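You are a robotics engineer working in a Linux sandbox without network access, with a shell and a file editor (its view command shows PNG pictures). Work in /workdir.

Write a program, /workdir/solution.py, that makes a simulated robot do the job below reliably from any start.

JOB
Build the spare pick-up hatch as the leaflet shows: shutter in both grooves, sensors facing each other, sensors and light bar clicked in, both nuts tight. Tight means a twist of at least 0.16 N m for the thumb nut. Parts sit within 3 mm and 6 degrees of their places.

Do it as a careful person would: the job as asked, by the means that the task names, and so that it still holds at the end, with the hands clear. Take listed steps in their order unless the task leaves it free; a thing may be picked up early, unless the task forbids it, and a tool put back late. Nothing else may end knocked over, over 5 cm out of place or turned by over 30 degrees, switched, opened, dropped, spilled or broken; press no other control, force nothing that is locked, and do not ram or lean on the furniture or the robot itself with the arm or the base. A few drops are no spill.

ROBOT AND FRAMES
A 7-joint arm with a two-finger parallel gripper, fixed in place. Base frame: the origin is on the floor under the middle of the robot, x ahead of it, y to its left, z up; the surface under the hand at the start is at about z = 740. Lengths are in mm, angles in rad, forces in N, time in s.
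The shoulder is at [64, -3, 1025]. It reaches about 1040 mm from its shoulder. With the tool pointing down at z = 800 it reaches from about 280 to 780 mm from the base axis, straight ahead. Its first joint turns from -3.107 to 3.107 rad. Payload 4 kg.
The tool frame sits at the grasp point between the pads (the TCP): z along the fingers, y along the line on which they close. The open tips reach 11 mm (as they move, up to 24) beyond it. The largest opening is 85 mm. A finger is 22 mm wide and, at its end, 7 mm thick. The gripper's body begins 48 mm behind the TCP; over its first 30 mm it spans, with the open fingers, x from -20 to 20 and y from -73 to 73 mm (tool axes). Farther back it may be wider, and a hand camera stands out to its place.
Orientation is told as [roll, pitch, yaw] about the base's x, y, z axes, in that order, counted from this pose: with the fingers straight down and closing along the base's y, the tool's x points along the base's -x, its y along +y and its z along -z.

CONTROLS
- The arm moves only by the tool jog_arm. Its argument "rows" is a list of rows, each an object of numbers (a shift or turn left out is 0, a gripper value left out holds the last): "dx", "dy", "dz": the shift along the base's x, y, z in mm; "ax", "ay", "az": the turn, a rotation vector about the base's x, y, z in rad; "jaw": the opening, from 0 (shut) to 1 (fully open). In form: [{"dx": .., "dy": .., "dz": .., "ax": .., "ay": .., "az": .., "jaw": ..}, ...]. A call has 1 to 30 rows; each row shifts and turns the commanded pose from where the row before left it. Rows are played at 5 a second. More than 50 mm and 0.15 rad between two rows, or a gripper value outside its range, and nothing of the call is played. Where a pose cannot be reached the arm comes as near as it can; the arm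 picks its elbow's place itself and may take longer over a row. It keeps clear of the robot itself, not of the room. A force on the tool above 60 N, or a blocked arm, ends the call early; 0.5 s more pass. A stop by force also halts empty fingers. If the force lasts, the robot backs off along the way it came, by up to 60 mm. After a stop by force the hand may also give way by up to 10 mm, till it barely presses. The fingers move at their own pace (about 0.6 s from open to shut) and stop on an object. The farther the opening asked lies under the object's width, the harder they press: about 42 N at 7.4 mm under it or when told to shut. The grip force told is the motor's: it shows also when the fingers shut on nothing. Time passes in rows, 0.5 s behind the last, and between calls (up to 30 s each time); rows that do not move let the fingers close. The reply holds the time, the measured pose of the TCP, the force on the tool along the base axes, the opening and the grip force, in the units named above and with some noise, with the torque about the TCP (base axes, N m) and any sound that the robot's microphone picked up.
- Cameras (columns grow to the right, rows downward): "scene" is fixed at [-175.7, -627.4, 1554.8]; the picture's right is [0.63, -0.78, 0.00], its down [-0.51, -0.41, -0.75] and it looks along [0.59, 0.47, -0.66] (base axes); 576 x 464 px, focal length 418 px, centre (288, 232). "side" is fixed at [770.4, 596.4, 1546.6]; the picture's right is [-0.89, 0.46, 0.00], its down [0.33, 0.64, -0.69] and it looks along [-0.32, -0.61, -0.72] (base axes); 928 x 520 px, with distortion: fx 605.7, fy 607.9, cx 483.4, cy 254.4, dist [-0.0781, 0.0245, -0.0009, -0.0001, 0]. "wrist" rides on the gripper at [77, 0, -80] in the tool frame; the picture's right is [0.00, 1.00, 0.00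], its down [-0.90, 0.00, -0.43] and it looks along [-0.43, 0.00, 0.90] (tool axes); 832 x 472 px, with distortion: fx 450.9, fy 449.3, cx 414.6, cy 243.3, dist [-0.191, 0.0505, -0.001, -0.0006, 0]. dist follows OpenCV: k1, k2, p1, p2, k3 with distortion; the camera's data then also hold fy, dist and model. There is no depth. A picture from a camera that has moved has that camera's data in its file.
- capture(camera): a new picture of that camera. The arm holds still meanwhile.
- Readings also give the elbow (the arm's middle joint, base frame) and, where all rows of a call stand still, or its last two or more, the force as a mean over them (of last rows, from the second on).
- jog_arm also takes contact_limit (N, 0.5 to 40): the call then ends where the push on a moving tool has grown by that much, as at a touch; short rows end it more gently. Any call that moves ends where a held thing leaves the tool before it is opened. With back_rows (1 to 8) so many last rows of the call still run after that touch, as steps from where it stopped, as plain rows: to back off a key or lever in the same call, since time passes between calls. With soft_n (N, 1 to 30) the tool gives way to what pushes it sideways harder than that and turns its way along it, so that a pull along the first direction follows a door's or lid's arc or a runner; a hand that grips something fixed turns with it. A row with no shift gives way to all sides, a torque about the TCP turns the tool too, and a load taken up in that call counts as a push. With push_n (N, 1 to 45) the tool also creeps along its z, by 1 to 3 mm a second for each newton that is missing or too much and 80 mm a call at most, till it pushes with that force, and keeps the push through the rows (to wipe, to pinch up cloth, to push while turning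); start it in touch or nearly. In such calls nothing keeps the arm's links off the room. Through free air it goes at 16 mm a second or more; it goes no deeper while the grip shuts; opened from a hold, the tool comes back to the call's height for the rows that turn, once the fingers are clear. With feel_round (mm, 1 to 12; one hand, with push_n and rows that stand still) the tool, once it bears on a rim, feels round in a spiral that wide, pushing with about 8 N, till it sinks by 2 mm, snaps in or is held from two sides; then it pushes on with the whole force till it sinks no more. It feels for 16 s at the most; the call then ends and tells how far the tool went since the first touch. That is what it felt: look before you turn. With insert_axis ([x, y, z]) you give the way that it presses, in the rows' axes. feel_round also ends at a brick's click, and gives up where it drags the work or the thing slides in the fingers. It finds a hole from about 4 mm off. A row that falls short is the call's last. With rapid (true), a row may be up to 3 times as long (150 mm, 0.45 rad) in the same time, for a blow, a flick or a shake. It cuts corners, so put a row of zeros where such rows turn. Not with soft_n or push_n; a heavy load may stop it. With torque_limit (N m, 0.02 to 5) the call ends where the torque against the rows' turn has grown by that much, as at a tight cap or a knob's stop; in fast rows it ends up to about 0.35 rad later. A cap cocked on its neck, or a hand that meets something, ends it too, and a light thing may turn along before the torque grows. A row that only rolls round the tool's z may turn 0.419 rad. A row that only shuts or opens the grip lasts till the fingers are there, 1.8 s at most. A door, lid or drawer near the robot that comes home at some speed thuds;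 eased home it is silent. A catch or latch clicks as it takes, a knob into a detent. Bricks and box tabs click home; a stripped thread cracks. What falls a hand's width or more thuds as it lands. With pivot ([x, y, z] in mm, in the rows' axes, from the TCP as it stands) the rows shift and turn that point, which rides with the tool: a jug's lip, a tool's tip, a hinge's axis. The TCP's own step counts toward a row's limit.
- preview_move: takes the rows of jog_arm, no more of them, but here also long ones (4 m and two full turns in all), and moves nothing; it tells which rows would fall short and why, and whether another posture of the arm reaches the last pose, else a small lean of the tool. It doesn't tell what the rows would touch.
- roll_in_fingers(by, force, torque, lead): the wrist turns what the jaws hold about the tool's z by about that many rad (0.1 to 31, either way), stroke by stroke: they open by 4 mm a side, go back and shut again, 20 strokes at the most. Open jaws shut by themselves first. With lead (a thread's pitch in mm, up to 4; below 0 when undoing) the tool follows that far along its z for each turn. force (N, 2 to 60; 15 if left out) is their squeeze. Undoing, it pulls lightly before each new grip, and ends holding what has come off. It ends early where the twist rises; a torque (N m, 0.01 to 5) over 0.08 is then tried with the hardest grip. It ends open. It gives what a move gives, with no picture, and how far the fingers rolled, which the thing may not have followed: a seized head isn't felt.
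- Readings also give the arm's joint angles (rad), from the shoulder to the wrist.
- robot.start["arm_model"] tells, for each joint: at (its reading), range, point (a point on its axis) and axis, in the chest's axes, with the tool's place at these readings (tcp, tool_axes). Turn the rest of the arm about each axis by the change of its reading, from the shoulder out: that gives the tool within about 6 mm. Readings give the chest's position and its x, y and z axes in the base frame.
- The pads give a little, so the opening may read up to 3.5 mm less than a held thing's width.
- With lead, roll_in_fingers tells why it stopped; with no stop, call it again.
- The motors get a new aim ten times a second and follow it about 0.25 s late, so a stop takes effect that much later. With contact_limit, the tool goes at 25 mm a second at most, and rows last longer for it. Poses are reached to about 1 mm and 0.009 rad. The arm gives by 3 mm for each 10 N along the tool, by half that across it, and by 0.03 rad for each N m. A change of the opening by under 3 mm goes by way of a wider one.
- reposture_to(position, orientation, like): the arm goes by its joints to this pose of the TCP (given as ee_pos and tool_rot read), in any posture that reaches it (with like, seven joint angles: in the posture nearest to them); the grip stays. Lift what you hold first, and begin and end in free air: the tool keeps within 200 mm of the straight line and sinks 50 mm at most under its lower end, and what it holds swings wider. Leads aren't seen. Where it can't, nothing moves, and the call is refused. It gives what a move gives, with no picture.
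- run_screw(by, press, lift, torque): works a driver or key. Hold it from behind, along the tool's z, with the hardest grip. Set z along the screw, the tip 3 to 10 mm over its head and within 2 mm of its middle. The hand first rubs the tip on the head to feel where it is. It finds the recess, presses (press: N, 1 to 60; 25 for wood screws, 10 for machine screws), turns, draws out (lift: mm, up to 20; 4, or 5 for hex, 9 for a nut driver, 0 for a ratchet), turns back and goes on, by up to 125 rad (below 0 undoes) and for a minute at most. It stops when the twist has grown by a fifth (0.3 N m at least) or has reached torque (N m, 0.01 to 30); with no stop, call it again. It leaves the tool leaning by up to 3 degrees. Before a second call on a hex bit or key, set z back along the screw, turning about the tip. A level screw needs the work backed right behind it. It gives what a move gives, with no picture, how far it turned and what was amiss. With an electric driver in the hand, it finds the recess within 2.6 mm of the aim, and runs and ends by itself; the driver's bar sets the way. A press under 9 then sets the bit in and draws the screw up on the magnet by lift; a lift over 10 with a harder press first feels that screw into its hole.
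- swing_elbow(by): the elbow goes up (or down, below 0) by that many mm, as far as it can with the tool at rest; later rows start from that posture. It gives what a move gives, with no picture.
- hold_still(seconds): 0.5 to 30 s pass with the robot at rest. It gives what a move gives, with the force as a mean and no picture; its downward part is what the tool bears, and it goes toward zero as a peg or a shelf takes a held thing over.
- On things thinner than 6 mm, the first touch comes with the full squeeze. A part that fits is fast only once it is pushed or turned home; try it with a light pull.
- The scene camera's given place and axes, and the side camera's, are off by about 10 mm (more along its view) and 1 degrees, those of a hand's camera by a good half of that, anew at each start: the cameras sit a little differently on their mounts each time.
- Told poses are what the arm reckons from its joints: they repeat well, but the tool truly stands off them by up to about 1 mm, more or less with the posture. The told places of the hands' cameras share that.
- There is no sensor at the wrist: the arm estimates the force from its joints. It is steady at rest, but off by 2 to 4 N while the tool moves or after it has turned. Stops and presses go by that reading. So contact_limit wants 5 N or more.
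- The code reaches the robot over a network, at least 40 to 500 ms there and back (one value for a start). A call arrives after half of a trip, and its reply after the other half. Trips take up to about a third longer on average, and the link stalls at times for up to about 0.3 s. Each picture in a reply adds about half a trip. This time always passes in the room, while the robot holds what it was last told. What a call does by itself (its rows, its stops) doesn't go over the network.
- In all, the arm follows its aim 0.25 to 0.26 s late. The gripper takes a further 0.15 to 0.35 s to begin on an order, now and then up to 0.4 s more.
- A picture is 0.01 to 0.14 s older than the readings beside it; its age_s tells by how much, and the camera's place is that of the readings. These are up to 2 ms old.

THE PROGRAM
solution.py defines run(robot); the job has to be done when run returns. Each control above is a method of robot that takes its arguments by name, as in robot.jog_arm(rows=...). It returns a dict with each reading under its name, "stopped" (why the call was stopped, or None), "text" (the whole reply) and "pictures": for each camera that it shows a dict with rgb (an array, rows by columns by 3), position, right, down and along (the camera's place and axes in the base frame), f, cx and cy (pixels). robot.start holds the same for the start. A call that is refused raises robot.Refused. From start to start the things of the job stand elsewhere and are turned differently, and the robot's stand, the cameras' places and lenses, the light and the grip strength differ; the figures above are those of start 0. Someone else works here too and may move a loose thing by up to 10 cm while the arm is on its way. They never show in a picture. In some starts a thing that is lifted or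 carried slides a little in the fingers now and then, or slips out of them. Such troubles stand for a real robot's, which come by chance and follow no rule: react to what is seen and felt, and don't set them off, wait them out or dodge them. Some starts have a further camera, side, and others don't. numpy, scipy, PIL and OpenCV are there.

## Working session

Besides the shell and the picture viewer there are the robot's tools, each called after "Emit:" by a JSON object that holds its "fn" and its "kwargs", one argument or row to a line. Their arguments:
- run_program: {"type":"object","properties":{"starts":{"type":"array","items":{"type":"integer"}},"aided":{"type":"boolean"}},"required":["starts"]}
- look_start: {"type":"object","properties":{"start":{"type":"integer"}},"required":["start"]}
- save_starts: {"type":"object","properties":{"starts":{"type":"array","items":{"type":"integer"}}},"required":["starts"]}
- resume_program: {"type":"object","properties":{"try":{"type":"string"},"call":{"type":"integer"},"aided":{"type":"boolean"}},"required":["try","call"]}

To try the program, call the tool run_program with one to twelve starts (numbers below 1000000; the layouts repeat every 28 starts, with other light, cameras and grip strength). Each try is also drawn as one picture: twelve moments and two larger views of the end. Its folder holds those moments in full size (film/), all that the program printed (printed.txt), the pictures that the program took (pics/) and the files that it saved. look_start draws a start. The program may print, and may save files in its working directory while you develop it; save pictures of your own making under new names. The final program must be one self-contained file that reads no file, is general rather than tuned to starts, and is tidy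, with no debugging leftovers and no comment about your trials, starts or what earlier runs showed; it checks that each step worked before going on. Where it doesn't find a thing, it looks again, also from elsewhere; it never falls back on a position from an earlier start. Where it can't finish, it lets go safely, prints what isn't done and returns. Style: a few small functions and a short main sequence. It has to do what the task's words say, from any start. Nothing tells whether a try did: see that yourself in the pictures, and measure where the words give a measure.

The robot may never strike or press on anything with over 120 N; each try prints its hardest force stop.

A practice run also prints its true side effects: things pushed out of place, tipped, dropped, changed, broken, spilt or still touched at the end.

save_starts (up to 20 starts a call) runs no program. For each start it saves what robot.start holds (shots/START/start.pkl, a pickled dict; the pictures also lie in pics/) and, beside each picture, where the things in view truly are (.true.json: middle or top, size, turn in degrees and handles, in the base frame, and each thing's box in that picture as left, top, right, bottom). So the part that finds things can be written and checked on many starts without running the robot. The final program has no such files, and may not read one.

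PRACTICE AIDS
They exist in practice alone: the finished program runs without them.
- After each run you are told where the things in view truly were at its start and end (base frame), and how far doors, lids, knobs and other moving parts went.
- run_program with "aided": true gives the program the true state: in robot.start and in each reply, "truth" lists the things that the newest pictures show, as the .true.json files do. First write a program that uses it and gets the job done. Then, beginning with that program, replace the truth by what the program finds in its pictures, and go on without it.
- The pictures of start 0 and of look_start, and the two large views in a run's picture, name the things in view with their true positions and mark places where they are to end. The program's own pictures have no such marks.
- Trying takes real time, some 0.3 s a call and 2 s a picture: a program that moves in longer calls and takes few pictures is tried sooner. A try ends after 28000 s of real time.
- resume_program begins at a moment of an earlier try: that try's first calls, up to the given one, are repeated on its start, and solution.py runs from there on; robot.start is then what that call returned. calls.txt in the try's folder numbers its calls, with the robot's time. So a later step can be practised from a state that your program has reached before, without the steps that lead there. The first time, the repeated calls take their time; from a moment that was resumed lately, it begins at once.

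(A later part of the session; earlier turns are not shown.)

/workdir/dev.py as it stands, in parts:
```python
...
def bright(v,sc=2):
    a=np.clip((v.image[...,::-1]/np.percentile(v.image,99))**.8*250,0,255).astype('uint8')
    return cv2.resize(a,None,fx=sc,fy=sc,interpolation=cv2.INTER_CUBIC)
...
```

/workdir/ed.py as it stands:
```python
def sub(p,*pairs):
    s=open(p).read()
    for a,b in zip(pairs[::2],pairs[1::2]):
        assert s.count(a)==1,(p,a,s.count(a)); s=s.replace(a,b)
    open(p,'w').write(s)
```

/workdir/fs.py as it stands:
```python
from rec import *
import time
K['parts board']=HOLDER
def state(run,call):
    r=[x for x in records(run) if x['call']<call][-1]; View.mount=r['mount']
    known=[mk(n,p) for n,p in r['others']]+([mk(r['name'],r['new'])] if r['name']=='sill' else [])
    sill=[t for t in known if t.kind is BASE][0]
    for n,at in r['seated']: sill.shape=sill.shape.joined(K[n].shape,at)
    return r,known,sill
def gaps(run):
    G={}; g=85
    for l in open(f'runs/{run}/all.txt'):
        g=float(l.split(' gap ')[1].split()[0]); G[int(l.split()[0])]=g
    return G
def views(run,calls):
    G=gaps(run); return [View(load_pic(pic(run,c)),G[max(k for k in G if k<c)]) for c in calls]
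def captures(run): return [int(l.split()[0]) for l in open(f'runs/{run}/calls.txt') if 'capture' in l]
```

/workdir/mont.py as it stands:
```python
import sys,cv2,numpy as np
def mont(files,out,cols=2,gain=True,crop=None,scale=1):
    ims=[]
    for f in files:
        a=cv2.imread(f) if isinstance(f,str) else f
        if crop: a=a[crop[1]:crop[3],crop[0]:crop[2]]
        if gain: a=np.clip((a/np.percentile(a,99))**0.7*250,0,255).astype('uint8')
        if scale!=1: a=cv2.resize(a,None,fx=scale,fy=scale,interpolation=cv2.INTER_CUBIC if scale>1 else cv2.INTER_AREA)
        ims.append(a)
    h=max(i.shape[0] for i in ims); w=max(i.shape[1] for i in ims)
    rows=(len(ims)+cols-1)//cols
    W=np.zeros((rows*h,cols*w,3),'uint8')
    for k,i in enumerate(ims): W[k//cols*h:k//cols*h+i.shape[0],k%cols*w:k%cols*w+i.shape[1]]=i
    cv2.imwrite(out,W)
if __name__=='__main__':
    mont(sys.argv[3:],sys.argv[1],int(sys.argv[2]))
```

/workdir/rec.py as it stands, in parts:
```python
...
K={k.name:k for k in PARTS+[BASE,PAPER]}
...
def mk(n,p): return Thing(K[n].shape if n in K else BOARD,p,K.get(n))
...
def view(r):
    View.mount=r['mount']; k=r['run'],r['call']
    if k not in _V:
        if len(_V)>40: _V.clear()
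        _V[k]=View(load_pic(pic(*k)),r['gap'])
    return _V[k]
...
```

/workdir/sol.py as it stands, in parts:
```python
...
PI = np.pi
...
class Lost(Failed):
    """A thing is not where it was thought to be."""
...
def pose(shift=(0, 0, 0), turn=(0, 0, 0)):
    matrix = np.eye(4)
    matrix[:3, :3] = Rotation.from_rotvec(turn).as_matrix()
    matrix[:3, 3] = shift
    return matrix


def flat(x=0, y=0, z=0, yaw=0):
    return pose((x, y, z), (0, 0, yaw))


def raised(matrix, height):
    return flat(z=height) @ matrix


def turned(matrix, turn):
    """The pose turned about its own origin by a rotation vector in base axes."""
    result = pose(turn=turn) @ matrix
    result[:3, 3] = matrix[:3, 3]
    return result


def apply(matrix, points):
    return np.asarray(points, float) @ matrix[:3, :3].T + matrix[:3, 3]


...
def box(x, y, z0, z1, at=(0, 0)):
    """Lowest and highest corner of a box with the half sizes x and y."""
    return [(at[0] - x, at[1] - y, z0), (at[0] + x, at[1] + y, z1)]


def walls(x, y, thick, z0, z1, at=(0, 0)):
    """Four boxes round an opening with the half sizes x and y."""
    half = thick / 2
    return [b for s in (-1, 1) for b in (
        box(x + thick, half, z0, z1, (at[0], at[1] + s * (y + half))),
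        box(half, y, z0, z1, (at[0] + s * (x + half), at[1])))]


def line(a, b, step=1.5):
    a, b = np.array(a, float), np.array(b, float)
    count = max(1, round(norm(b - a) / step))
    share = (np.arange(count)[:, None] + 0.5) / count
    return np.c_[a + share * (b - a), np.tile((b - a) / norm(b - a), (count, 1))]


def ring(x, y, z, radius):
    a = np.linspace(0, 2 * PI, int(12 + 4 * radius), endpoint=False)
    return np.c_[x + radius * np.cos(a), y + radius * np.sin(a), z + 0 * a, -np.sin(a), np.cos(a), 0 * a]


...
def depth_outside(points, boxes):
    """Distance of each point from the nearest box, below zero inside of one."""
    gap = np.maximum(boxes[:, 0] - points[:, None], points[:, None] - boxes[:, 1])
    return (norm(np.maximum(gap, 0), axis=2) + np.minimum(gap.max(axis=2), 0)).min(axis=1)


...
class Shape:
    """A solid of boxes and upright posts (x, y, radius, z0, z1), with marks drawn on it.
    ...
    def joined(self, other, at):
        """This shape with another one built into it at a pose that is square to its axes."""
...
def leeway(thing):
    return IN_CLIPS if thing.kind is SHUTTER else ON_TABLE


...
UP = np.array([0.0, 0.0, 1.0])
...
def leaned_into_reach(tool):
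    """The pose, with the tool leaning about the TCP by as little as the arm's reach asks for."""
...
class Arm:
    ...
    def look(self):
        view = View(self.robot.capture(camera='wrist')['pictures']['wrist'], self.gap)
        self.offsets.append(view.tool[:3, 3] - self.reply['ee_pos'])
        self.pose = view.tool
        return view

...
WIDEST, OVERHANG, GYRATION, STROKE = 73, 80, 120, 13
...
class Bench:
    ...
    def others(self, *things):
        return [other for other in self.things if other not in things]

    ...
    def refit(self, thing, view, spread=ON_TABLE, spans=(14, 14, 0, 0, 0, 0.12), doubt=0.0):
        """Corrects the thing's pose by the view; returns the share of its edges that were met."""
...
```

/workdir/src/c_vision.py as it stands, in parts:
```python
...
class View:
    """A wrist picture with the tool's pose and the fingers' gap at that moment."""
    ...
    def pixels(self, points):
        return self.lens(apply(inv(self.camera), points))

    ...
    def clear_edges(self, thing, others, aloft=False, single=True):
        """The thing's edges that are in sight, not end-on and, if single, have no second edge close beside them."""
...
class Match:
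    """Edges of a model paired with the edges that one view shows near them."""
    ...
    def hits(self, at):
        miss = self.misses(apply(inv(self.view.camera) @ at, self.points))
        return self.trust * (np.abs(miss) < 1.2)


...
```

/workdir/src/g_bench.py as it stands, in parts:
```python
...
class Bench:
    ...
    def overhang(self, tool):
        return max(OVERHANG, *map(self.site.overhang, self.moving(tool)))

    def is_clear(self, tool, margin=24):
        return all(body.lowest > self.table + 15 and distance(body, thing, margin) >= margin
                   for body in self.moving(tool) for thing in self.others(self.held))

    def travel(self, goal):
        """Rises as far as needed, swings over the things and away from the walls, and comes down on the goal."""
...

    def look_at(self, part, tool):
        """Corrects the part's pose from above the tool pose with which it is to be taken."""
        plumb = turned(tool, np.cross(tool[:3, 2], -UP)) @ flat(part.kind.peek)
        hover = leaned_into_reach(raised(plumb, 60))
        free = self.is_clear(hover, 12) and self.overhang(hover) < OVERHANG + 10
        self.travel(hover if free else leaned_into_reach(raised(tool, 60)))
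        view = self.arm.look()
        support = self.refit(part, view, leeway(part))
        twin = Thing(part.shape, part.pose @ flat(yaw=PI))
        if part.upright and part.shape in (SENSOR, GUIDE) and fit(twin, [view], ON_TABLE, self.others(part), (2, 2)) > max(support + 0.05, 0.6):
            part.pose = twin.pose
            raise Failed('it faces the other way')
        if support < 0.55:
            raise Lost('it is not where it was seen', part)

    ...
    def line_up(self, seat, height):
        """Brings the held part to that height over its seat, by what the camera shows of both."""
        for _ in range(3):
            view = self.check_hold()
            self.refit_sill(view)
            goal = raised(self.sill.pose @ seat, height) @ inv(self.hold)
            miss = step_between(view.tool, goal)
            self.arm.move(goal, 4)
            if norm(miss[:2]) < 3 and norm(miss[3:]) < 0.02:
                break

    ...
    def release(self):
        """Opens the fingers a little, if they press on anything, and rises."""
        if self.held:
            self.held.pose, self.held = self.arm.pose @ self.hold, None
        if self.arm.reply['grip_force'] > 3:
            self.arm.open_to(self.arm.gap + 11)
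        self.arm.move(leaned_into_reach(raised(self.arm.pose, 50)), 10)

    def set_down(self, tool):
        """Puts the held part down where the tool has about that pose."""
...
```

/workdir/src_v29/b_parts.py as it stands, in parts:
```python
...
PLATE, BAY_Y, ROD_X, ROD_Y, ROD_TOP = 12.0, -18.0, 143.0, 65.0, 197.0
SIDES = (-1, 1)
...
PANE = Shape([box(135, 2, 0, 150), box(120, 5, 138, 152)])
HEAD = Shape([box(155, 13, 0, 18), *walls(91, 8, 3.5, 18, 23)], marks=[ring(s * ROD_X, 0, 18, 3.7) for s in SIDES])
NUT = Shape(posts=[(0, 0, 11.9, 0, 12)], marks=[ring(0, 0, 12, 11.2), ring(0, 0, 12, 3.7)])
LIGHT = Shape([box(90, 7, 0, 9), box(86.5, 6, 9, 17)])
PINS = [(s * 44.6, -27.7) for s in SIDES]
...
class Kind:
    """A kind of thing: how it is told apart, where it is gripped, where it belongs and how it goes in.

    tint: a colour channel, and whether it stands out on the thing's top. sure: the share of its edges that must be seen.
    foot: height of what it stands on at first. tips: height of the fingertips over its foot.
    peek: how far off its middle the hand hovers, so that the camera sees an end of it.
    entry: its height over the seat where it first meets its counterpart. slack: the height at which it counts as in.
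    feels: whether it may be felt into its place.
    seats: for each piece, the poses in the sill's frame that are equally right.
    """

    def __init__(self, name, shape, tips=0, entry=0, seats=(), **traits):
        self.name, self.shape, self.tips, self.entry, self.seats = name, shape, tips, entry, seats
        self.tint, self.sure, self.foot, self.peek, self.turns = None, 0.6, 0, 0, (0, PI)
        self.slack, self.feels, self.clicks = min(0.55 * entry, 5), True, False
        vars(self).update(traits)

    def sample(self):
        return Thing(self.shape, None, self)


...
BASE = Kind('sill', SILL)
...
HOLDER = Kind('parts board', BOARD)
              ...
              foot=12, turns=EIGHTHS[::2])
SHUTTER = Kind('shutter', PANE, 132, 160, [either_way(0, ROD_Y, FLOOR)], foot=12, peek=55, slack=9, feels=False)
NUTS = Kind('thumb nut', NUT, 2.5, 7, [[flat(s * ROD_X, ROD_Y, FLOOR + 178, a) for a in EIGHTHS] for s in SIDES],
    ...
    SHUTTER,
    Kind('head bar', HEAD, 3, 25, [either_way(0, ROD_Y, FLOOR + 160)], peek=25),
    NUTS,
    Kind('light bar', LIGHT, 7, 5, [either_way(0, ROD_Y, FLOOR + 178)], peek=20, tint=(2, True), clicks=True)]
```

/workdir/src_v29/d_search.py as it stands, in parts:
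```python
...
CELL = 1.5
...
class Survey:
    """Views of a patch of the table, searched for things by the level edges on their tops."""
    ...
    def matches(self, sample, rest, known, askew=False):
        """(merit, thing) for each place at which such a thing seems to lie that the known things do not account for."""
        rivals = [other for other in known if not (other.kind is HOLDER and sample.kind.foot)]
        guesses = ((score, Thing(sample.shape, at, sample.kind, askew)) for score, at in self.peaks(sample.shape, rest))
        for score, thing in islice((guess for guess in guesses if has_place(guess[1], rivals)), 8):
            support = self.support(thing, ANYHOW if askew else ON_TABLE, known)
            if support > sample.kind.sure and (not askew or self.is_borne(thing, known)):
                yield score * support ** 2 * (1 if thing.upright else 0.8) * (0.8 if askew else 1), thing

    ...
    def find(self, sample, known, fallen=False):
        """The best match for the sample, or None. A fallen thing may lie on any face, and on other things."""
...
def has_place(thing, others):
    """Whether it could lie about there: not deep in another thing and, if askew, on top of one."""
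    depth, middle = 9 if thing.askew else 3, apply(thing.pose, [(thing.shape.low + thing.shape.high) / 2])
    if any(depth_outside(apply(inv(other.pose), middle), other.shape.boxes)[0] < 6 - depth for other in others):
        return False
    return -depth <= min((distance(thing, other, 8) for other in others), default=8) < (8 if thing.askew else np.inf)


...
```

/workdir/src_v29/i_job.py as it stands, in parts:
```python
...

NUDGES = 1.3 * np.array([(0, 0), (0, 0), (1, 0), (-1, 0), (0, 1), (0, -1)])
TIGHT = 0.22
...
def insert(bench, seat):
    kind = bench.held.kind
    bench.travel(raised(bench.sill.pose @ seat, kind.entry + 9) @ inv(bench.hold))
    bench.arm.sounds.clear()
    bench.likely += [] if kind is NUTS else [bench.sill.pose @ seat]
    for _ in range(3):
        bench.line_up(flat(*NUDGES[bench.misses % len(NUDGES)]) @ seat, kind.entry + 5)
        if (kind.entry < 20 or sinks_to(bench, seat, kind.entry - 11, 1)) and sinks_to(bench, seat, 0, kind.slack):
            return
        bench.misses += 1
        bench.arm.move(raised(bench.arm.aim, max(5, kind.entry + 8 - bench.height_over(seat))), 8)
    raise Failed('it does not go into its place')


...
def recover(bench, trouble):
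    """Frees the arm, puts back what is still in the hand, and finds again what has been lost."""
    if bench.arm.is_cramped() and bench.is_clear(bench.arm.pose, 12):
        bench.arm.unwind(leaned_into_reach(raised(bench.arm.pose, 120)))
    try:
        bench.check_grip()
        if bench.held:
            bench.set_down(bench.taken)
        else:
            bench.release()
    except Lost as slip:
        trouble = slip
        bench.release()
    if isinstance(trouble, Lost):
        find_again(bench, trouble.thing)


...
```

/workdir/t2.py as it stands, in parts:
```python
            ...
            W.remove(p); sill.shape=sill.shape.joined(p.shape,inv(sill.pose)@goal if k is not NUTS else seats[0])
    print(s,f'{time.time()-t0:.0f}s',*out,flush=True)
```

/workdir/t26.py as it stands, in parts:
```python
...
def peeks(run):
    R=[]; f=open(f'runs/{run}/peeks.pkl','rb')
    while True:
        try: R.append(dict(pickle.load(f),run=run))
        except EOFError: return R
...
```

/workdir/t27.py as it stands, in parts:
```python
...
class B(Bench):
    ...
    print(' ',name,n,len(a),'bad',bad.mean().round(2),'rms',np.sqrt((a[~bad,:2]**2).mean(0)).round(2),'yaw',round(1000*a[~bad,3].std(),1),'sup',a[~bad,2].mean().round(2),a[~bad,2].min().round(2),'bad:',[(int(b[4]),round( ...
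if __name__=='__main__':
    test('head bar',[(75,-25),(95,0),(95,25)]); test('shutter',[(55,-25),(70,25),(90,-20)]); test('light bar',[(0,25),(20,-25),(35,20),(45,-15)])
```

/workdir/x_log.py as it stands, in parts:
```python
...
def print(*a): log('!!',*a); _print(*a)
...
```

```bash
cd /workdir && python - <<'E'
from ed import sub
sub('src/b_parts.py',"LIGHT = Shape([box(90, 7, 0, 9), box(86.5, 6, 9, 17)])","LIGHT = Shape([box(90, 7, 0, 9), box(86.5, 6.1, 9, 16.2)], marks=[line((s * 87, -4, 9.2), (s * 87, 4, 9.2)) for s in SIDES])")
E
sh mk.sh; cat > t29.py <<'E'
from t27 import *
def cross(t,v,O):
    m=Match(v,t.pose,v.clear_edges(t,O),2); h=m.hits(t.pose); c=~m.lengthwise
    return h[c].sum()/max(c.sum(),1),c.sum()
rng=np.random.default_rng(0)
for name,pks in [x for x in (('shutter',[(90,-20)]),('head bar',[(95,25),(75,-25)]),('light bar',[(35,20),(45,-15)])) if x[0][0] in sys.argv[1]]:
  good=[];bad=[]
  for run in sorted(r for r in os.listdir('runs') if r.startswith('029')):
    S=[r for r in peeks(run) if r['name']==name and r['truth'] and r['peek'] in pks]
    for r in S:
        s=K[name].shape; c=np.array(r['truth'][0]['centre']); p=r['new']; e=(inv(p)@np.r_[c,1])[:3]-(s.low+s.high)/2
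        if norm(e)>8: continue
        v=view(r); O=others(r)
        for dx in (0,1.5,-1.5,25,-25,45,-45,70,-70):
            t=mk(name,p@flat(dx,rng.uniform(-2,2))); sup=B(O+[t]).refit(t,v,leeway(t),doubt=0.05)
            (good if abs(dx)<5 else bad).append((sup,*cross(t,v,O)))
  good=np.array(good); bad=np.array(bad)
  print(name,'good cross',np.sort(good[:,1])[:10].round(2),'n',good[:,2].min(),'sup',np.sort(good[:,0])[:5].round(2))
  b=bad[bad[:,0]>.55]; print('   bad passing',len(b),'of',len(bad),'cross',np.sort(b[:,1])[::-1][:14].round(2),'sup',np.sort(b[:,0])[::-1][:10].round(2))
E
(timeout 550 python t29.py sl > o1.txt &  timeout 550 python t29.py h > o2.txt; wait); cat o1.txt o2.txt
```

```text
shutter good cross [0.62 0.63 0.63 0.68 0.69 0.69 0.72 0.72 0.72 0.73] n 127.0 sup [0.75 0.75 0.76 0.76 0.76]
   bad passing 22 of 48 cross [0.88 0.83 0.82 0.77 0.77 0.76 0.7  0.69 0.67 0.66 0.66 0.6  0.58 0.53] sup [0.73 0.71 0.71 0.7  0.7  0.69 0.68 0.64 0.62 0.61]
light bar good cross [0.41 0.41 0.45 0.45 0.48 0.5  0.5  0.52 0.56 0.59] n 18.0 sup [0.74 0.76 0.76 0.79 0.79]
   bad passing 70 of 84 cross [0.44 0.38 0.37 0.37 0.34 0.34 0.34 0.32 0.31 0.31 0.3  0.29 0.29 0.28] sup [0.77 0.74 0.74 0.73 0.72 0.72 0.72 0.72 0.71 0.71]
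head bar good cross [0.56 0.58 0.6  0.6  0.6  0.6  0.72 0.73 0.74 0.74] n 48.0 sup [0.76 0.77 0.78 0.78 0.78]
   bad passing 56 of 90 cross [0.95 0.81 0.8  0.56 0.41 0.4  0.39 0.37 0.37 0.37 0.36 0.35 0.35 0.34] sup [0.74 0.71 0.71 0.68 0.68 0.68 0.66 0.66 0.65 0.65]
```

```bash
cd /workdir && (timeout 570 python t24.py 'bay grid,cup rail,door guide' 3 v > o1.txt &  timeout 570 python t24.py 'sender,receiver,thumb nut' 3 v > o2.txt; wait); cut -c1-150 o1.txt | tail -40; cut -c1-150 o2.txt | tail -40; grep -h -B1 'not where it was' runs/02[2-7]*/log.txt | grep -v '^--' | cut -c1-120 | head -30
```

```text
022_start1 25 bay grid ex 1.2 cam [ 75.  -2. 159.] x [11.6  0.2  0.2] sup [0.83 0.93 0.94]
bay grid 29 bad 0.011 sup mean 0.94 min [0.87 0.88 0.89 0.89]
cup rail 53 bad 0.0 sup mean 0.93 min [0.65 0.77 0.8  0.81]
door guide 45 bad 0.0 sup mean 0.92 min [0.82 0.83 0.83 0.84]
027_start48 80 sender ex 4.4 cam [ 76.   3. 175.] x [-4.3 -4.4 -4.4] sup [0.95 0.92 0.92]
sender 25 bad 0.04 sup mean 0.97 min [0.87 0.9  0.9  0.91]
receiver 23 bad 0.0 sup mean 0.95 min [0.88 0.89 0.9  0.9 ]
thumb nut 33 bad 0.0 sup mean 0.86 min [0.62 0.71 0.73 0.74]
  #44 fit sill 0.54 [-12.4  12.7   0.    0.2  -0.   77.1] true-est [-2.2 -0.   0.1] tilt 0
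!! sill: it is not where it was seen
  #43 fit cup rail 0.27 [ 1.9 -8.3  0.  -0.   0.  -3.6] true-est [-31.2 -17.    0.7] tilt 0
!! cup rail: it is not where it was seen
  #98 fit cup rail 0.46 [ -0.   -7.    5.  112.1  -0.1  -0. ] true-est [220.6 -42.4 -46.8] tilt 0
!! cup rail: it is not where it was seen
```

```bash
cd /workdir && for r in 33 41 50 55; do echo "--- $r"; grep -h 'search call\|DROP\|GIVEN\|^==' runs/028_start$r/log.txt | sed -e 's/np.float64//g' -e 's/array//g' -e 's/  */ /g' | cut -c1-175 | awk '/^==/{n=$2" "$3; next} {print n": "$0}' | tail -32; done | cut -c1-190
```

```text
--- 33
receiver [:  search call 299 3 -> (([249., 292., 752.]), ([1., 0., 0.]), False) truth [([249.0, 290.0, 752.0], 81)] 11s
receiver [:  search call 305 3 -> (([249., 292., 752.]), ([-1., -0., -0.]), False) truth [([249.0, 290.0, 752.0], 81)] 11s
receiver [:  search call 329 3 -> (([431., 238., 752.]), ([-1., -0., -0.]), False) truth [([431.0, 238.0, 752.0], 81)] 10s
receiver [:  search call 335 3 -> (([431., 237., 752.]), ([1., 0., 0.]), False) truth [([431.0, 238.0, 752.0], 81)] 9s
receiver [:  search call 360 3 -> (([458., 207., 757.]), ([0., 0., 1.]), False) truth [([457.0, 205.0, 756.0], 0)] 9s
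receiver [:  search call 366 3 -> (([458., 207., 757.]), ([0., 0., 1.]), False) truth [([457.0, 205.0, 756.0], 0)] 8s
door guide: DROP at [ 195. 607. 1124.] ['snap']
door guide: DROP at [ 244. 451. 1122.] ['thud']
door guide:  search call 427 3 -> (([362., 455., 766.]), ([0., 1., 0.]), True) truth [([146.0, 698.0, 832.0], 0), ([362.0, 457.0, 765.0], 90)] 15s
door guide:  search call 433 3 -> (([361., 455., 766.]), ([0., 1., 0.]), True) truth [([146.0, 698.0, 832.0], 0), ([362.0, 457.0, 765.0], 90)] 15s
door guide:  search call 474 3 -> (([487., 243., 753.]), ([0., 1., 0.]), False) truth [([242.0, 381.0, 833.0], 0), ([490.0, 239.0, 752.0], 90)] 15s
door guide:  search call 480 3 -> (([487., 243., 753.]), ([0., 1., 0.]), False) truth [([242.0, 381.0, 833.0], 0), ([490.0, 239.0, 752.0], 90)] 15s
door guide:  search call 501 3 -> (([427., 213., 753.]), ([0., 1., 0.]), False) truth [([242.0, 381.0, 833.0], 0), ([430.0, 209.0, 752.0], 90)] 15s
door guide:  search call 507 3 -> (([428., 213., 753.]), ([0., 1., 0.]), False) truth [([242.0, 381.0, 833.0], 0), ([430.0, 209.0, 752.0], 90)] 16s
door guide:  search call 530 3 -> (([457., 208., 821.]), ([0., 0., 1.]), False) truth [([242.0, 381.0, 833.0], 0), ([459.0, 209.0, 820.0], 0)] 15s
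door guide:  search call 536 3 -> (([457., 208., 821.]), ([0., 0., 1.]), False) truth [([242.0, 381.0, 833.0], 0), ([459.0, 209.0, 820.0], 0)] 15s
head bar: DROP at [529. 208. 994.] ['thud']
head bar:  search call 612 3 -> (([526., 202., 756.]), ([0., 0., 1.]), False) truth [([526.0, 200.0, 751.0], 0)] 40s
head bar:  search call 618 3 -> (([526., 202., 756.]), ([0., 0., 1.]), False) truth [([526.0, 200.0, 751.0], 0)] 36s
thumb nut: DROP at [238. 381. 995.] ['thud']
thumb nut:  search call 677 3 -> (([226., 472., 747.]), ([0., 0., 1.]), False) truth [([226.0, 471.0, 746.0], 0), ([174.0, 435.0, 746.0], 0)] 12s
thumb nut:  search call 683 3 -> (([227., 472., 747.]), ([0., 0., 1.]), False) truth [([226.0, 471.0, 746.0], 0), ([174.0, 435.0, 746.0], 0)] 11s
thumb nut: DROP at [238. 381. 994.] ['thud']
thumb nut:  search call 702 3 -> (([-42., 227., 753.]), ([0., 1., 0.]), False) truth [([226.0, 471.0, 746.0], 0), ([119.0, 194.0, 52.0], 180)] 12s
thumb nut:  search call 708 3 -> (([148., 236., 753.]), ([1., 0., 0.]), False) truth [([226.0, 471.0, 746.0], 0), ([119.0, 194.0, 52.0], 180)] 10s
thumb nut:  search call 740 3 -> (([259., 136., 753.]), ([-1., -0., -0.]), False) truth [([228.0, 471.0, 746.0], 0), ([119.0, 194.0, 52.0], 180)] 13s
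thumb nut:  search call 746 3 -> (([ 80., -33., 753.]), ([1., 0., 0.]), False) truth [([228.0, 471.0, 746.0], 0), ([119.0, 194.0, 52.0], 180)] 11s
thumb nut: !! GIVEN UP thumb nut stopped in row 2: the arm was blocked (arm near the robot's body); the commanded pose is now the measured one
light bar: DROP at [367. 443. 978.] ['thud']
light bar:  search call 793 3 -> None truth [([395.0, 413.0, 768.0], 90)] 17s
light bar:  search call 812 9 -> (([395., 413., 767.]), ([0., 1., 0.]), True) truth [([395.0, 413.0, 768.0], 90)] 63s
light bar:  search call 818 3 -> (([395., 413., 768.]), ([-0., -1., -0.]), True) truth [([395.0, 413.0, 768.0], 90)] 15s
--- 41
receiver [: DROP at [441. -54. 920.] ['thud']
receiver [:  search call 291 3 -> (([401., 66., 770.]), ([0., 0., 1.]), True) truth [([400.0, 67.0, 769.0], 0)] 11s
receiver [:  search call 297 3 -> (([401., 65., 770.]), ([0., 0., 1.]), True) truth [([400.0, 67.0, 769.0], 0)] 12s
receiver [:  search call 318 3 -> (([580., 29., 756.]), ([0., 0., 1.]), False) truth [([579.0, 31.0, 756.0], 0)] 10s
receiver [:  search call 324 3 -> (([580., 29., 756.]), ([0., 0., 1.]), False) truth [([579.0, 31.0, 756.0], 0)] 9s
door guide: DROP at [ 510. 83. 1120.] ['thud']
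door guide:  search call 366 3 -> (([384., 163., 752.]), ([0., 1., 0.]), False) truth [([390.0, 167.0, 761.0], 95), ([435.0, 196.0, 832.0], 0)] 15s
door guide:  search call 372 3 -> (([391., 169., 752.]), ([-0., -1., -0.]), False) truth [([390.0, 167.0, 761.0], 95), ([435.0, 196.0, 832.0], 0)] 15s
door guide: DROP at [ 507. 82. 1120.] ['thud']
door guide:  search call 392 3 -> (([558., 92., 760.]), ([-1., -0., -0.]), True) truth [([390.0, 167.0, 761.0], 95), ([559.0, 92.0, 762.0], 97)] 14s
door guide:  search call 398 3 -> (([559., 92., 759.]), ([-1., -0., -0.]), True) truth [([390.0, 167.0, 761.0], 95), ([559.0, 92.0, 762.0], 97)] 14s
door guide:  search call 409 3 -> (([384., 162., 752.]), ([0., 1., 0.]), False) truth [([390.0, 167.0, 761.0], 95), ([559.0, 92.0, 762.0], 97)] 13s
door guide:  search call 415 3 -> (([391., 169., 752.]), ([-0., -1., -0.]), False) truth [([390.0, 167.0, 761.0], 95), ([559.0, 92.0, 762.0], 97)] 13s
door guide:  search call 436 3 -> (([761., -27., 752.]), ([0., 1., 0.]), False) truth [([390.0, 167.0, 761.0], 95), ([761.0, -30.0, 752.0], 90)] 12s
door guide:  search call 442 3 -> (([761., -34., 752.]), ([-0., -1., -0.]), False) truth [([390.0, 167.0, 761.0], 95), ([761.0, -30.0, 752.0], 90)] 14s
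door guide:  search call 464 3 -> (([ 401., -386., 752.]), ([0., 1., 0.]), False) truth [([390.0, 167.0, 761.0], 95), ([400.0, -390.0, 752.0], 90)] 14s
door guide:  search call 470 3 -> (([ 401., -386., 752.]), ([0., 1., 0.]), False) truth [([390.0, 167.0, 761.0], 95), ([400.0, -390.0, 752.0], 90)] 14s
door guide:  search call 493 3 -> (([ 330., -426., 820.]), ([0., 0., 1.]), False) truth [([390.0, 167.0, 761.0], 95), ([332.0, -428.0, 820.0], 0)] 14s
door guide:  search call 499 3 -> (([ 330., -426., 820.]), ([0., 0., 1.]), False) truth [([390.0, 167.0, 761.0], 95), ([332.0, -428.0, 820.0], 0)] 14s
door guide:  search call 532 3 -> (([392., 171., 752.]), ([-0., -1., -0.]), False) truth [([390.0, 167.0, 761.0], 95), ([510.0, 73.0, 833.0], 0)] 15s
door guide:  search call 538 3 -> (([386., 163., 752.]), ([0., 1., 0.]), False) truth [([390.0, 167.0, 761.0], 95), ([510.0, 73.0, 833.0], 0)] 16s
door guide:  search call 549 3 -> (([393., 171., 752.]), ([-0., -1., -0.]), False) truth [([390.0, 167.0, 761.0], 95), ([510.0, 73.0, 833.0], 0)] 15s
door guide:  search call 555 3 -> (([391., 169., 752.]), ([-0., -1., -0.]), False) truth [([390.0, 167.0, 761.0], 95), ([510.0, 73.0, 833.0], 0)] 15s
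door guide:  search call 566 3 -> (([385., 162., 752.]), ([0., 1., 0.]), False) truth [([390.0, 167.0, 761.0], 95), ([510.0, 73.0, 833.0], 0)] 15s
door guide:  search call 572 3 -> (([391., 169., 752.]), ([-0., -1., -0.]), False) truth [([390.0, 167.0, 761.0], 95), ([510.0, 73.0, 833.0], 0)] 15s
door guide:  search call 583 3 -> (([385., 162., 752.]), ([0., 1., 0.]), False) truth [([390.0, 167.0, 761.0], 95), ([510.0, 73.0, 833.0], 0)] 15s
door guide:  search call 589 3 -> (([391., 169., 752.]), ([-0., -1., -0.]), False) truth [([390.0, 167.0, 761.0], 95), ([510.0, 73.0, 833.0], 0)] 16s
door guide:  search call 600 3 -> (([385., 162., 752.]), ([0., 1., 0.]), False) truth [([390.0, 167.0, 761.0], 95), ([510.0, 73.0, 833.0], 0)] 16s
door guide:  search call 606 3 -> (([391., 169., 752.]), ([-0., -1., -0.]), False) truth [([390.0, 167.0, 761.0], 95), ([510.0, 73.0, 833.0], 0)] 16s
door guide:  search call 617 3 -> (([384., 163., 752.]), ([0., 1., 0.]), False) truth [([390.0, 167.0, 761.0], 95), ([510.0, 73.0, 833.0], 0)] 17s
door guide:  search call 623 3 -> (([391., 169., 752.]), ([-0., -1., -0.]), False) truth [([390.0, 167.0, 761.0], 95), ([510.0, 73.0, 833.0], 0)] 17s
door guide: !! GIVEN UP door guide the door guide could not be put in its place
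--- 50
bay grid: DROP at [607. 52. 981.] ['thud']
cup rail: DROP at [498. 344. 893.] ['thud']
cup rail:  search call 76 3 -> (([509., 350., 760.]), ([0., 1., 0.]), True) truth [([510.0, 353.0, 764.0], 57), ([669.0, 401.0, 747.0], 0)] 15s
cup rail:  search call 82 3 -> (([509., 350., 760.]), ([0., 1., 0.]), True) truth [([510.0, 353.0, 764.0], 57), ([669.0, 401.0, 747.0], 0)] 11s
--- 55
sender [:  search call 282 3 -> (([ 91., 404., 756.]), ([0., 0., 1.]), False) truth [([91.0, 406.0, 756.0], 0)] 11s
sender [:  search call 288 3 -> (([ 91., 404., 756.]), ([0., 0., 1.]), False) truth [([91.0, 406.0, 756.0], 0)] 11s
receiver [: DROP at [554. 139. 920.] ['thud']
receiver [:  search call 331 3 -> (([381., 236., 765.]), ([-1., -0., -0.]), True) truth [([385.0, 238.0, 767.0], 81)] 10s
receiver [:  search call 337 3 -> (([380., 237., 764.]), ([-1., -0., -0.]), True) truth [([385.0, 238.0, 767.0], 81)] 9s
receiver [:  search call 359 3 -> (([462., 60., 749.]), ([-0., -1., -0.]), False) truth [([465.0, 61.0, 749.0], 90)] 9s
receiver [:  search call 365 3 -> (([462., 59., 749.]), ([-0., -1., -0.]), False) truth [([465.0, 61.0, 749.0], 90)] 9s
receiver [:  search call 388 3 -> (([458., 60., 756.]), ([0., 0., 1.]), False) truth [([461.0, 61.0, 756.0], 0)] 9s
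receiver [:  search call 394 3 -> (([458., 60., 756.]), ([0., 0., 1.]), False) truth [([461.0, 61.0, 756.0], 0)] 9s
door guide: DROP at [ 413. 377. 1101.] ['snap']
door guide:  search call 437 3 -> (([492., 454., 752.]), ([0., 1., 0.]), False) truth [([493.0, 459.0, 752.0], 90), ([229.0, 466.0, 832.0], 0)] 12s
door guide:  search call 443 3 -> (([492., 453., 752.]), ([0., 1., 0.]), False) truth [([493.0, 459.0, 752.0], 90), ([229.0, 466.0, 832.0], 0)] 14s
door guide: DROP at [ 404. 385. 1121.] ['thud']
door guide:  search call 484 3 -> (([547., 420., 752.]), ([0., 1., 0.]), False) truth [([551.0, 421.0, 752.0], 90), ([228.0, 466.0, 832.0], 0)] 14s
door guide:  search call 490 3 -> (([546., 420., 752.]), ([0., 1., 0.]), False) truth [([551.0, 421.0, 752.0], 90), ([228.0, 466.0, 832.0], 0)] 17s
door guide:  search call 512 3 -> (([428., 86., 752.]), ([0., 1., 0.]), False) truth [([432.0, 91.0, 752.0], 90), ([228.0, 466.0, 832.0], 0)] 15s
door guide:  search call 518 3 -> (([428., 86., 752.]), ([0., 1., 0.]), False) truth [([432.0, 91.0, 752.0], 90), ([228.0, 466.0, 832.0], 0)] 16s
door guide:  search call 540 3 -> (([456., 60., 820.]), ([0., 0., 1.]), False) truth [([462.0, 62.0, 820.0], 180), ([228.0, 466.0, 832.0], 0)] 14s
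door guide:  search call 546 3 -> (([456., 61., 820.]), ([0., 0., 1.]), False) truth [([462.0, 62.0, 820.0], 180), ([228.0, 466.0, 832.0], 0)] 16s
shutter [:  search call 684 3 -> None truth [([491.0, 298.0, 770.0], 86)] 24s
shutter [:  search call 702 9 -> None truth [([491.0, 298.0, 770.0], 86)] 109s
shutter [:  search call 721 9 -> None truth [([491.0, 298.0, 770.0], 86)] 114s
shutter [:  search call 740 9 -> None truth [([491.0, 298.0, 770.0], 86)] 106s
shutter [: !! GIVEN UP shutter no shutter is to be seen
head bar: DROP at [548. 224. 994.] ['thud']
head bar:  search call 761 3 -> None truth [([572.0, 27.0, 751.0], 180)] 40s
head bar:  search call 779 9 -> None truth [([572.0, 27.0, 751.0], 180)] 156s
head bar:  search call 798 9 -> (([ 754., -407., 753.]), ([0., 1., 0.]), False) truth [([572.0, 27.0, 751.0], 180)] 162s
head bar:  search call 805 3 -> None truth [([572.0, 27.0, 751.0], 180)] 24s
head bar:  search call 823 9 -> (([ 745., -401., 753.]), ([0., 1., 0.]), False) truth [([572.0, 27.0, 751.0], 180)] 149s
head bar:  search call 830 3 -> None truth [([572.0, 27.0, 751.0], 180)] 24s
head bar: !! GIVEN UP head bar no head bar is to be seen
```

```bash
cd /workdir && grep -l 'slipped\|left the tool\|leaves the tool\|thud' runs/0{1[2-9],2[0-7]}*/log.txt 2>/dev/null | while read f; do echo $f; grep 'slipped\|left the\|thud' $f | sed -e 's/  */ /g' -e 's/ F \[.*gap/ gap/' | cut -c1-200 | head -3; done; ls -d runs/0{1[2-9],2[0-7]}* | wc -l
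```

```text
runs/015_start13/log.txt
 #31 jog_ 29 95.8 [438.2, -97.4, 961.2] gap 16.0 3.2 heard: thud stopped in row 21: the held thing left the tool
runs/015_start5/log.txt
 #153 jog_ 4 314.7 [209.6, 636.2, 942.7] gap 0.0 33.1 stopped in row 4: the held thing left the tool
runs/016_start12/log.txt
 #29 jog_ 22 79.8 [425.8, 247.0, 776.4] gap 30.4 17.0 stopped in row 16: the held thing left the tool
!! sill: stopped in row 16: the held thing left the tool; the commanded pose is now the measured one
runs/016_start24/log.txt
 #29 jog_ 11 89.5 [545.7, 177.5, 773.4] gap 55.1 26.4 stopped in row 9: the held thing left the tool
!! sill: stopped in row 9: the held thing left the tool; the commanded pose is now the measured one
 #38 jog_ 13 106.8 [546.1, 177.1, 773.2] gap 54.8 27.3 stopped in row 10: the held thing left the tool
runs/022_start24/log.txt
 #30 jog_ 25 101.0 [611.4, 351.6, 778.9] gap 0.0 19.3 stopped in row 18: the held thing left the tool
!! sill: stopped in row 18: the held thing left the tool; the commanded pose is now the measured one
 #39 jog_ 25 118.7 [587.2, 350.6, 778.1] gap 0.0 21.5 stopped in row 20: the held thing left the tool
runs/022_start7/log.txt
 #47 jog_ 4 139.8 [632.3, 13.7, 800.1] gap 0.0 24.2 stopped in row 4: the held thing left the tool
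!! bay grid: stopped in row 4: the held thing left the tool; the commanded pose is now the measured one
runs/027_start42/log.txt
 #67 jog_ 30 172.2 [758.2, 243.0, 978.6] gap 0.0 25.2 heard: thud stopped in row 10: the held thing left the tool
!! cup rail: stopped in row 10: the held thing left the tool; the commanded pose is now the measured one
 #85 jog_ 30 230.1 [452.5, 330.5, 1000.8] gap 0.0 25.7 heard: thud
runs/027_start47/log.txt
 #161 jog_ 23 356.9 [280.2, 249.9, 1102.9] gap 0.0 27.8 heard: thud stopped in row 23: the held thing left the tool
!! door guide: stopped in row 23: the held thing left the tool; the commanded pose is now the measured one
53
```

```bash
cd /workdir && python - <<'E'
from ed import sub
sub('src/b_parts.py',
"    peek: how far off its middle the hand hovers, so that the camera sees an end of it.\n","",
"self.tint, self.sure, self.foot, self.peek, self.turns = None, 0.6, 0, 0, (0, PI)","self.tint, self.sure, self.foot, self.turns = None, 0.6, 0, (0, PI)",
"foot=12, peek=55, slack=9","foot=12, slack=9",
", peek=25)",")",
" peek=20,","",
"marks=[ring(s * ROD_X, 0, 18, 3.7) for s in SIDES])\nNUT","\n             marks=[ring(s * ROD_X, 0, z, 3.7) for s in SIDES for z in (0, 18)])\nNUT")
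sub('src/b_parts.py',"*walls(91, 8, 3.5, 18, 23)], \n","*walls(91, 8, 3.5, 18, 23)],\n")
sub('src/g_bench.py',
'''    def look_at(self, part, tool):
        """Corrects the part's pose from above the tool pose with which it is to be taken."""
        plumb = turned(tool, np.cross(tool[:3, 2], -UP)) @ flat(part.kind.peek)
        hover = leaned_into_reach(raised(plumb, 60))
        free = self.is_clear(hover, 12) and self.overhang(hover) < OVERHANG + 10
        self.travel(hover if free else leaned_into_reach(raised(tool, 60)))
        view = self.arm.look()
        support = self.refit(part, view, leeway(part))
''','''    def hover(self, tool, peek):
        """A free pose above that of the tool, upright if it may be, and shifted by the peek to one side or the other."""
        plumb = turned(tool, np.cross(tool[:3, 2], -UP))
        for height, side in product((60, 110, 160) if any(peek) else [60], SIDES):
            hover = leaned_into_reach(raised(plumb @ flat(peek[0], side * peek[1]), height))
            if self.is_clear(hover, 12) and self.overhang(hover) < OVERHANG + 10:
                return hover
        return leaned_into_reach(raised(tool, 60))

    def look_at(self, part, tool):
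        """Corrects the part's pose from above the tool pose with which it is to be taken.

        A long part is seen from aside and from beyond its end. Where that can't be, it isn't shifted lengthwise.
        """
        end, is_long = part.shape.high[0], part.shape in (PANE, HEAD, LIGHT)
        self.travel(self.hover(tool, (min(end - 45, 95), 22) if is_long else (0, 0)))
        view = self.arm.look()
        end_is_seen = not is_long or abs((inv(part.pose) @ view.camera)[0, 3]) > end
        support = self.refit(part, view, leeway(part), (14 * end_is_seen, 14, 0, 0, 0, 0.12), 0.03)
''')
sub('src/i_job.py',
"NUDGES = 1.3 * np.array([(0, 0), (0, 0), (1, 0), (-1, 0), (0, 1), (0, -1)])","NUDGES = 1.3 * np.array([(1, 0), (-1, 0), (0, 1), (0, -1)])",
"""    for _ in range(3):
        bench.line_up(flat(*NUDGES[bench.misses % len(NUDGES)]) @ seat, kind.entry + 5)
""","""    for again in (0, 1, 1):
        bench.line_up(flat(*again * NUDGES[bench.misses % len(NUDGES)]) @ seat, kind.entry + 5)
""",
"        bench.misses += 1\n","        bench.misses += again\n",
"""        if bench.held:
            bench.set_down(bench.taken)
        else:
            bench.release()
""","""        if bench.held:
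            trouble = Lost('it has been put back', bench.held)
            bench.set_down(bench.taken)
        else:
            bench.release()
""")
sub('src/d_search.py',
"        rivals = [other for other in known if not (other.kind is HOLDER and sample.kind.foot)]\n",
"        on_board = sample.kind.foot and rest[2, 2] > 0.5 and not askew\n        rivals = [other for other in known if not (on_board and other.kind is HOLDER)]\n",
'''    """Whether it could lie about there: not deep in another thing and, if askew, on top of one."""
''','''    """Whether it could lie about there: off the robot, not deep in another thing and, if askew, on top of one."""
''',
"    if any(depth_outside(apply(inv(other.pose), middle)","    if norm(middle[0, :2]) < 220 or any(depth_outside(apply(inv(other.pose), middle)")
E
sh mk.sh; cat > t30.py <<'E'
from fs import *
import sys
def drops(run):
    R=[]; f=open(f'runs/{run}/drops.pkl','rb')
    while True:
        try: R.append(dict(pickle.load(f),run=run))
        except EOFError: return R
def setup(r):
    View.mount=r['mount']; known=[mk(n,p) for n,p in r['known']]
    for t in known:
        if t.kind is BASE:
            for n,at in r['seated']: t.shape=t.shape.joined(K[n].shape,at)
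    calls=[c for c in captures(r['run']) if c<=r['call']][-r['n']:]
    return Survey(views(r['run'],calls),r['table'],r['low'],r['low']+r['size']*CELL*8-1,known),known
if __name__=='__main__':
  for a in sys.argv[1:]:
    run,cs=a.split(':'); run='028_start'+run
    for r in drops(run):
        if (cs=='all' and r['n']==3) or str(r['call']) in cs.split(','):
            S,known=setup(r); t0=time.time(); t=S.find(K[r['name']].sample(),known,True)
            mid=t and apply(t.pose,(t.shape.low+t.shape.high)/2)
            T=min(r['truth'],key=lambda x:norm(np.array(x[0])-mid)) if t and r['truth'] else r['truth']
            print(run[4:],r['call'],r['name'],t and (mid.round(),round(np.degrees(np.arccos(t.pose[2,2]))),t.askew),'truth',T,'was',r['found'] and r['found'][1],f'{time.time()-t0:.0f}s',flush=True)
E
grep -h 'search call' runs/028_start41/log.txt | head -12 | cut -c1-200; (timeout 570 python t30.py 41:366,372,532,538 55:761 > o1.txt &  timeout 570 python t30.py 50:all 33:793,818 > o2.txt; wait); cat o1.txt o2.txt
```

```text
  search call 79 3 -> (array([446.,  29., 769.]), array([-0., -0., -1.]), True) truth [([428.0, 27.0, 766.0], 7), ([624.0, -499.0, 747.0], 0)] 16s
  search call 85 3 -> None truth [([428.0, 27.0, 766.0], 7), ([624.0, -499.0, 747.0], 0)] 11s
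  search call 103 9 -> None truth [([428.0, 27.0, 766.0], 7), ([624.0, -499.0, 747.0], 0)] 49s
  search call 122 9 -> (array([ 326., -649.,  747.]), array([-0., -0., -1.]), False) truth [([428.0, 27.0, 766.0], 7), ([624.0, -499.0, 747.0], 0)] 47s
  search call 129 3 -> None truth [([428.0, 27.0, 766.0], 7), ([624.0, -499.0, 747.0], 0)] 8s
  search call 147 9 -> None truth [([428.0, 27.0, 766.0], 7), ([624.0, -499.0, 747.0], 0)] 48s
  search call 169 3 -> (array([ 628., -501.,  747.]), array([0., 0., 1.]), False) truth [([428.0, 27.0, 766.0], 7), ([627.0, -501.0, 747.0], 0)] 14s
  search call 175 3 -> (array([ 628., -501.,  747.]), array([0., 0., 1.]), False) truth [([428.0, 27.0, 766.0], 7), ([627.0, -501.0, 747.0], 0)] 11s
  search call 212 3 -> (array([428.,  61., 771.]), array([0., 0., 1.]), True) truth [([428.0, 60.0, 770.0], 0)] 12s
  search call 218 3 -> (array([428.,  62., 771.]), array([0., 0., 1.]), True) truth [([428.0, 60.0, 770.0], 0)] 11s
  search call 240 3 -> (array([580.,  31., 756.]), array([0., 0., 1.]), False) truth [([578.0, 32.0, 756.0], 0)] 11s
  search call 246 3 -> (array([580.,  31., 756.]), array([0., 0., 1.]), False) truth [([578.0, 32.0, 756.0], 0)] 11s
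start41 366 door guide (array([391., 166., 761.]), 95, True) truth ([390.0, 167.0, 761.0], 95) was False 18s
start41 372 door guide (array([390., 166., 761.]), 94, True) truth ([390.0, 167.0, 761.0], 95) was False 17s
start41 532 door guide (array([391., 167., 761.]), 95, True) truth ([390.0, 167.0, 761.0], 95) was False 16s
start41 538 door guide (array([389., 165., 761.]), 95, True) truth ([390.0, 167.0, 761.0], 95) was False 16s
start55 761 head bar None truth [([572.0, 27.0, 751.0], 180)] was None 36s
start50 76 cup rail (array([509., 350., 760.]), 89, True) truth ([510.0, 353.0, 764.0], 57) was True 16s
start50 82 cup rail (array([509., 350., 760.]), 90, True) truth ([510.0, 353.0, 764.0], 57) was True 12s
start33 793 light bar None truth [([395.0, 413.0, 768.0], 90)] was None 17s
start33 818 light bar (array([395., 414., 768.]), 90, True) truth ([395.0, 413.0, 768.0], 90) was True 15s
```

```bash
cd /workdir && cat > t31.py <<'E'
from t30 import *
from mont import mont
ims=[]
for run,call,k in (('41',85,0),('55',761,0),('33',793,0),('50',82,0)):
    r=[x for x in drops('028_start'+run) if x['call']==call][0]; S,known=setup(r); c=np.array(r['truth'][k][0])
    for v in S.views:
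        u=np.int32(v.pixels(c[None])[0]); h=170 if run=='55' else 100
        a=cv2.copyMakeBorder(bright(v,1),400,400,400,400,0)[u[1]+400-h:u[1]+400+h,u[0]+400-h:u[0]+400+h]; ims.append(cv2.resize(a,(300,300),interpolation=cv2.INTER_CUBIC) if a.size else np.zeros((300,300,3),np.uint8))
mont([ims[3*j+i] for i in range(3) for j in range(4)],'v/a.png',4,gain=False)
E
timeout 300 python t31.py
```

```text
(no output)
```

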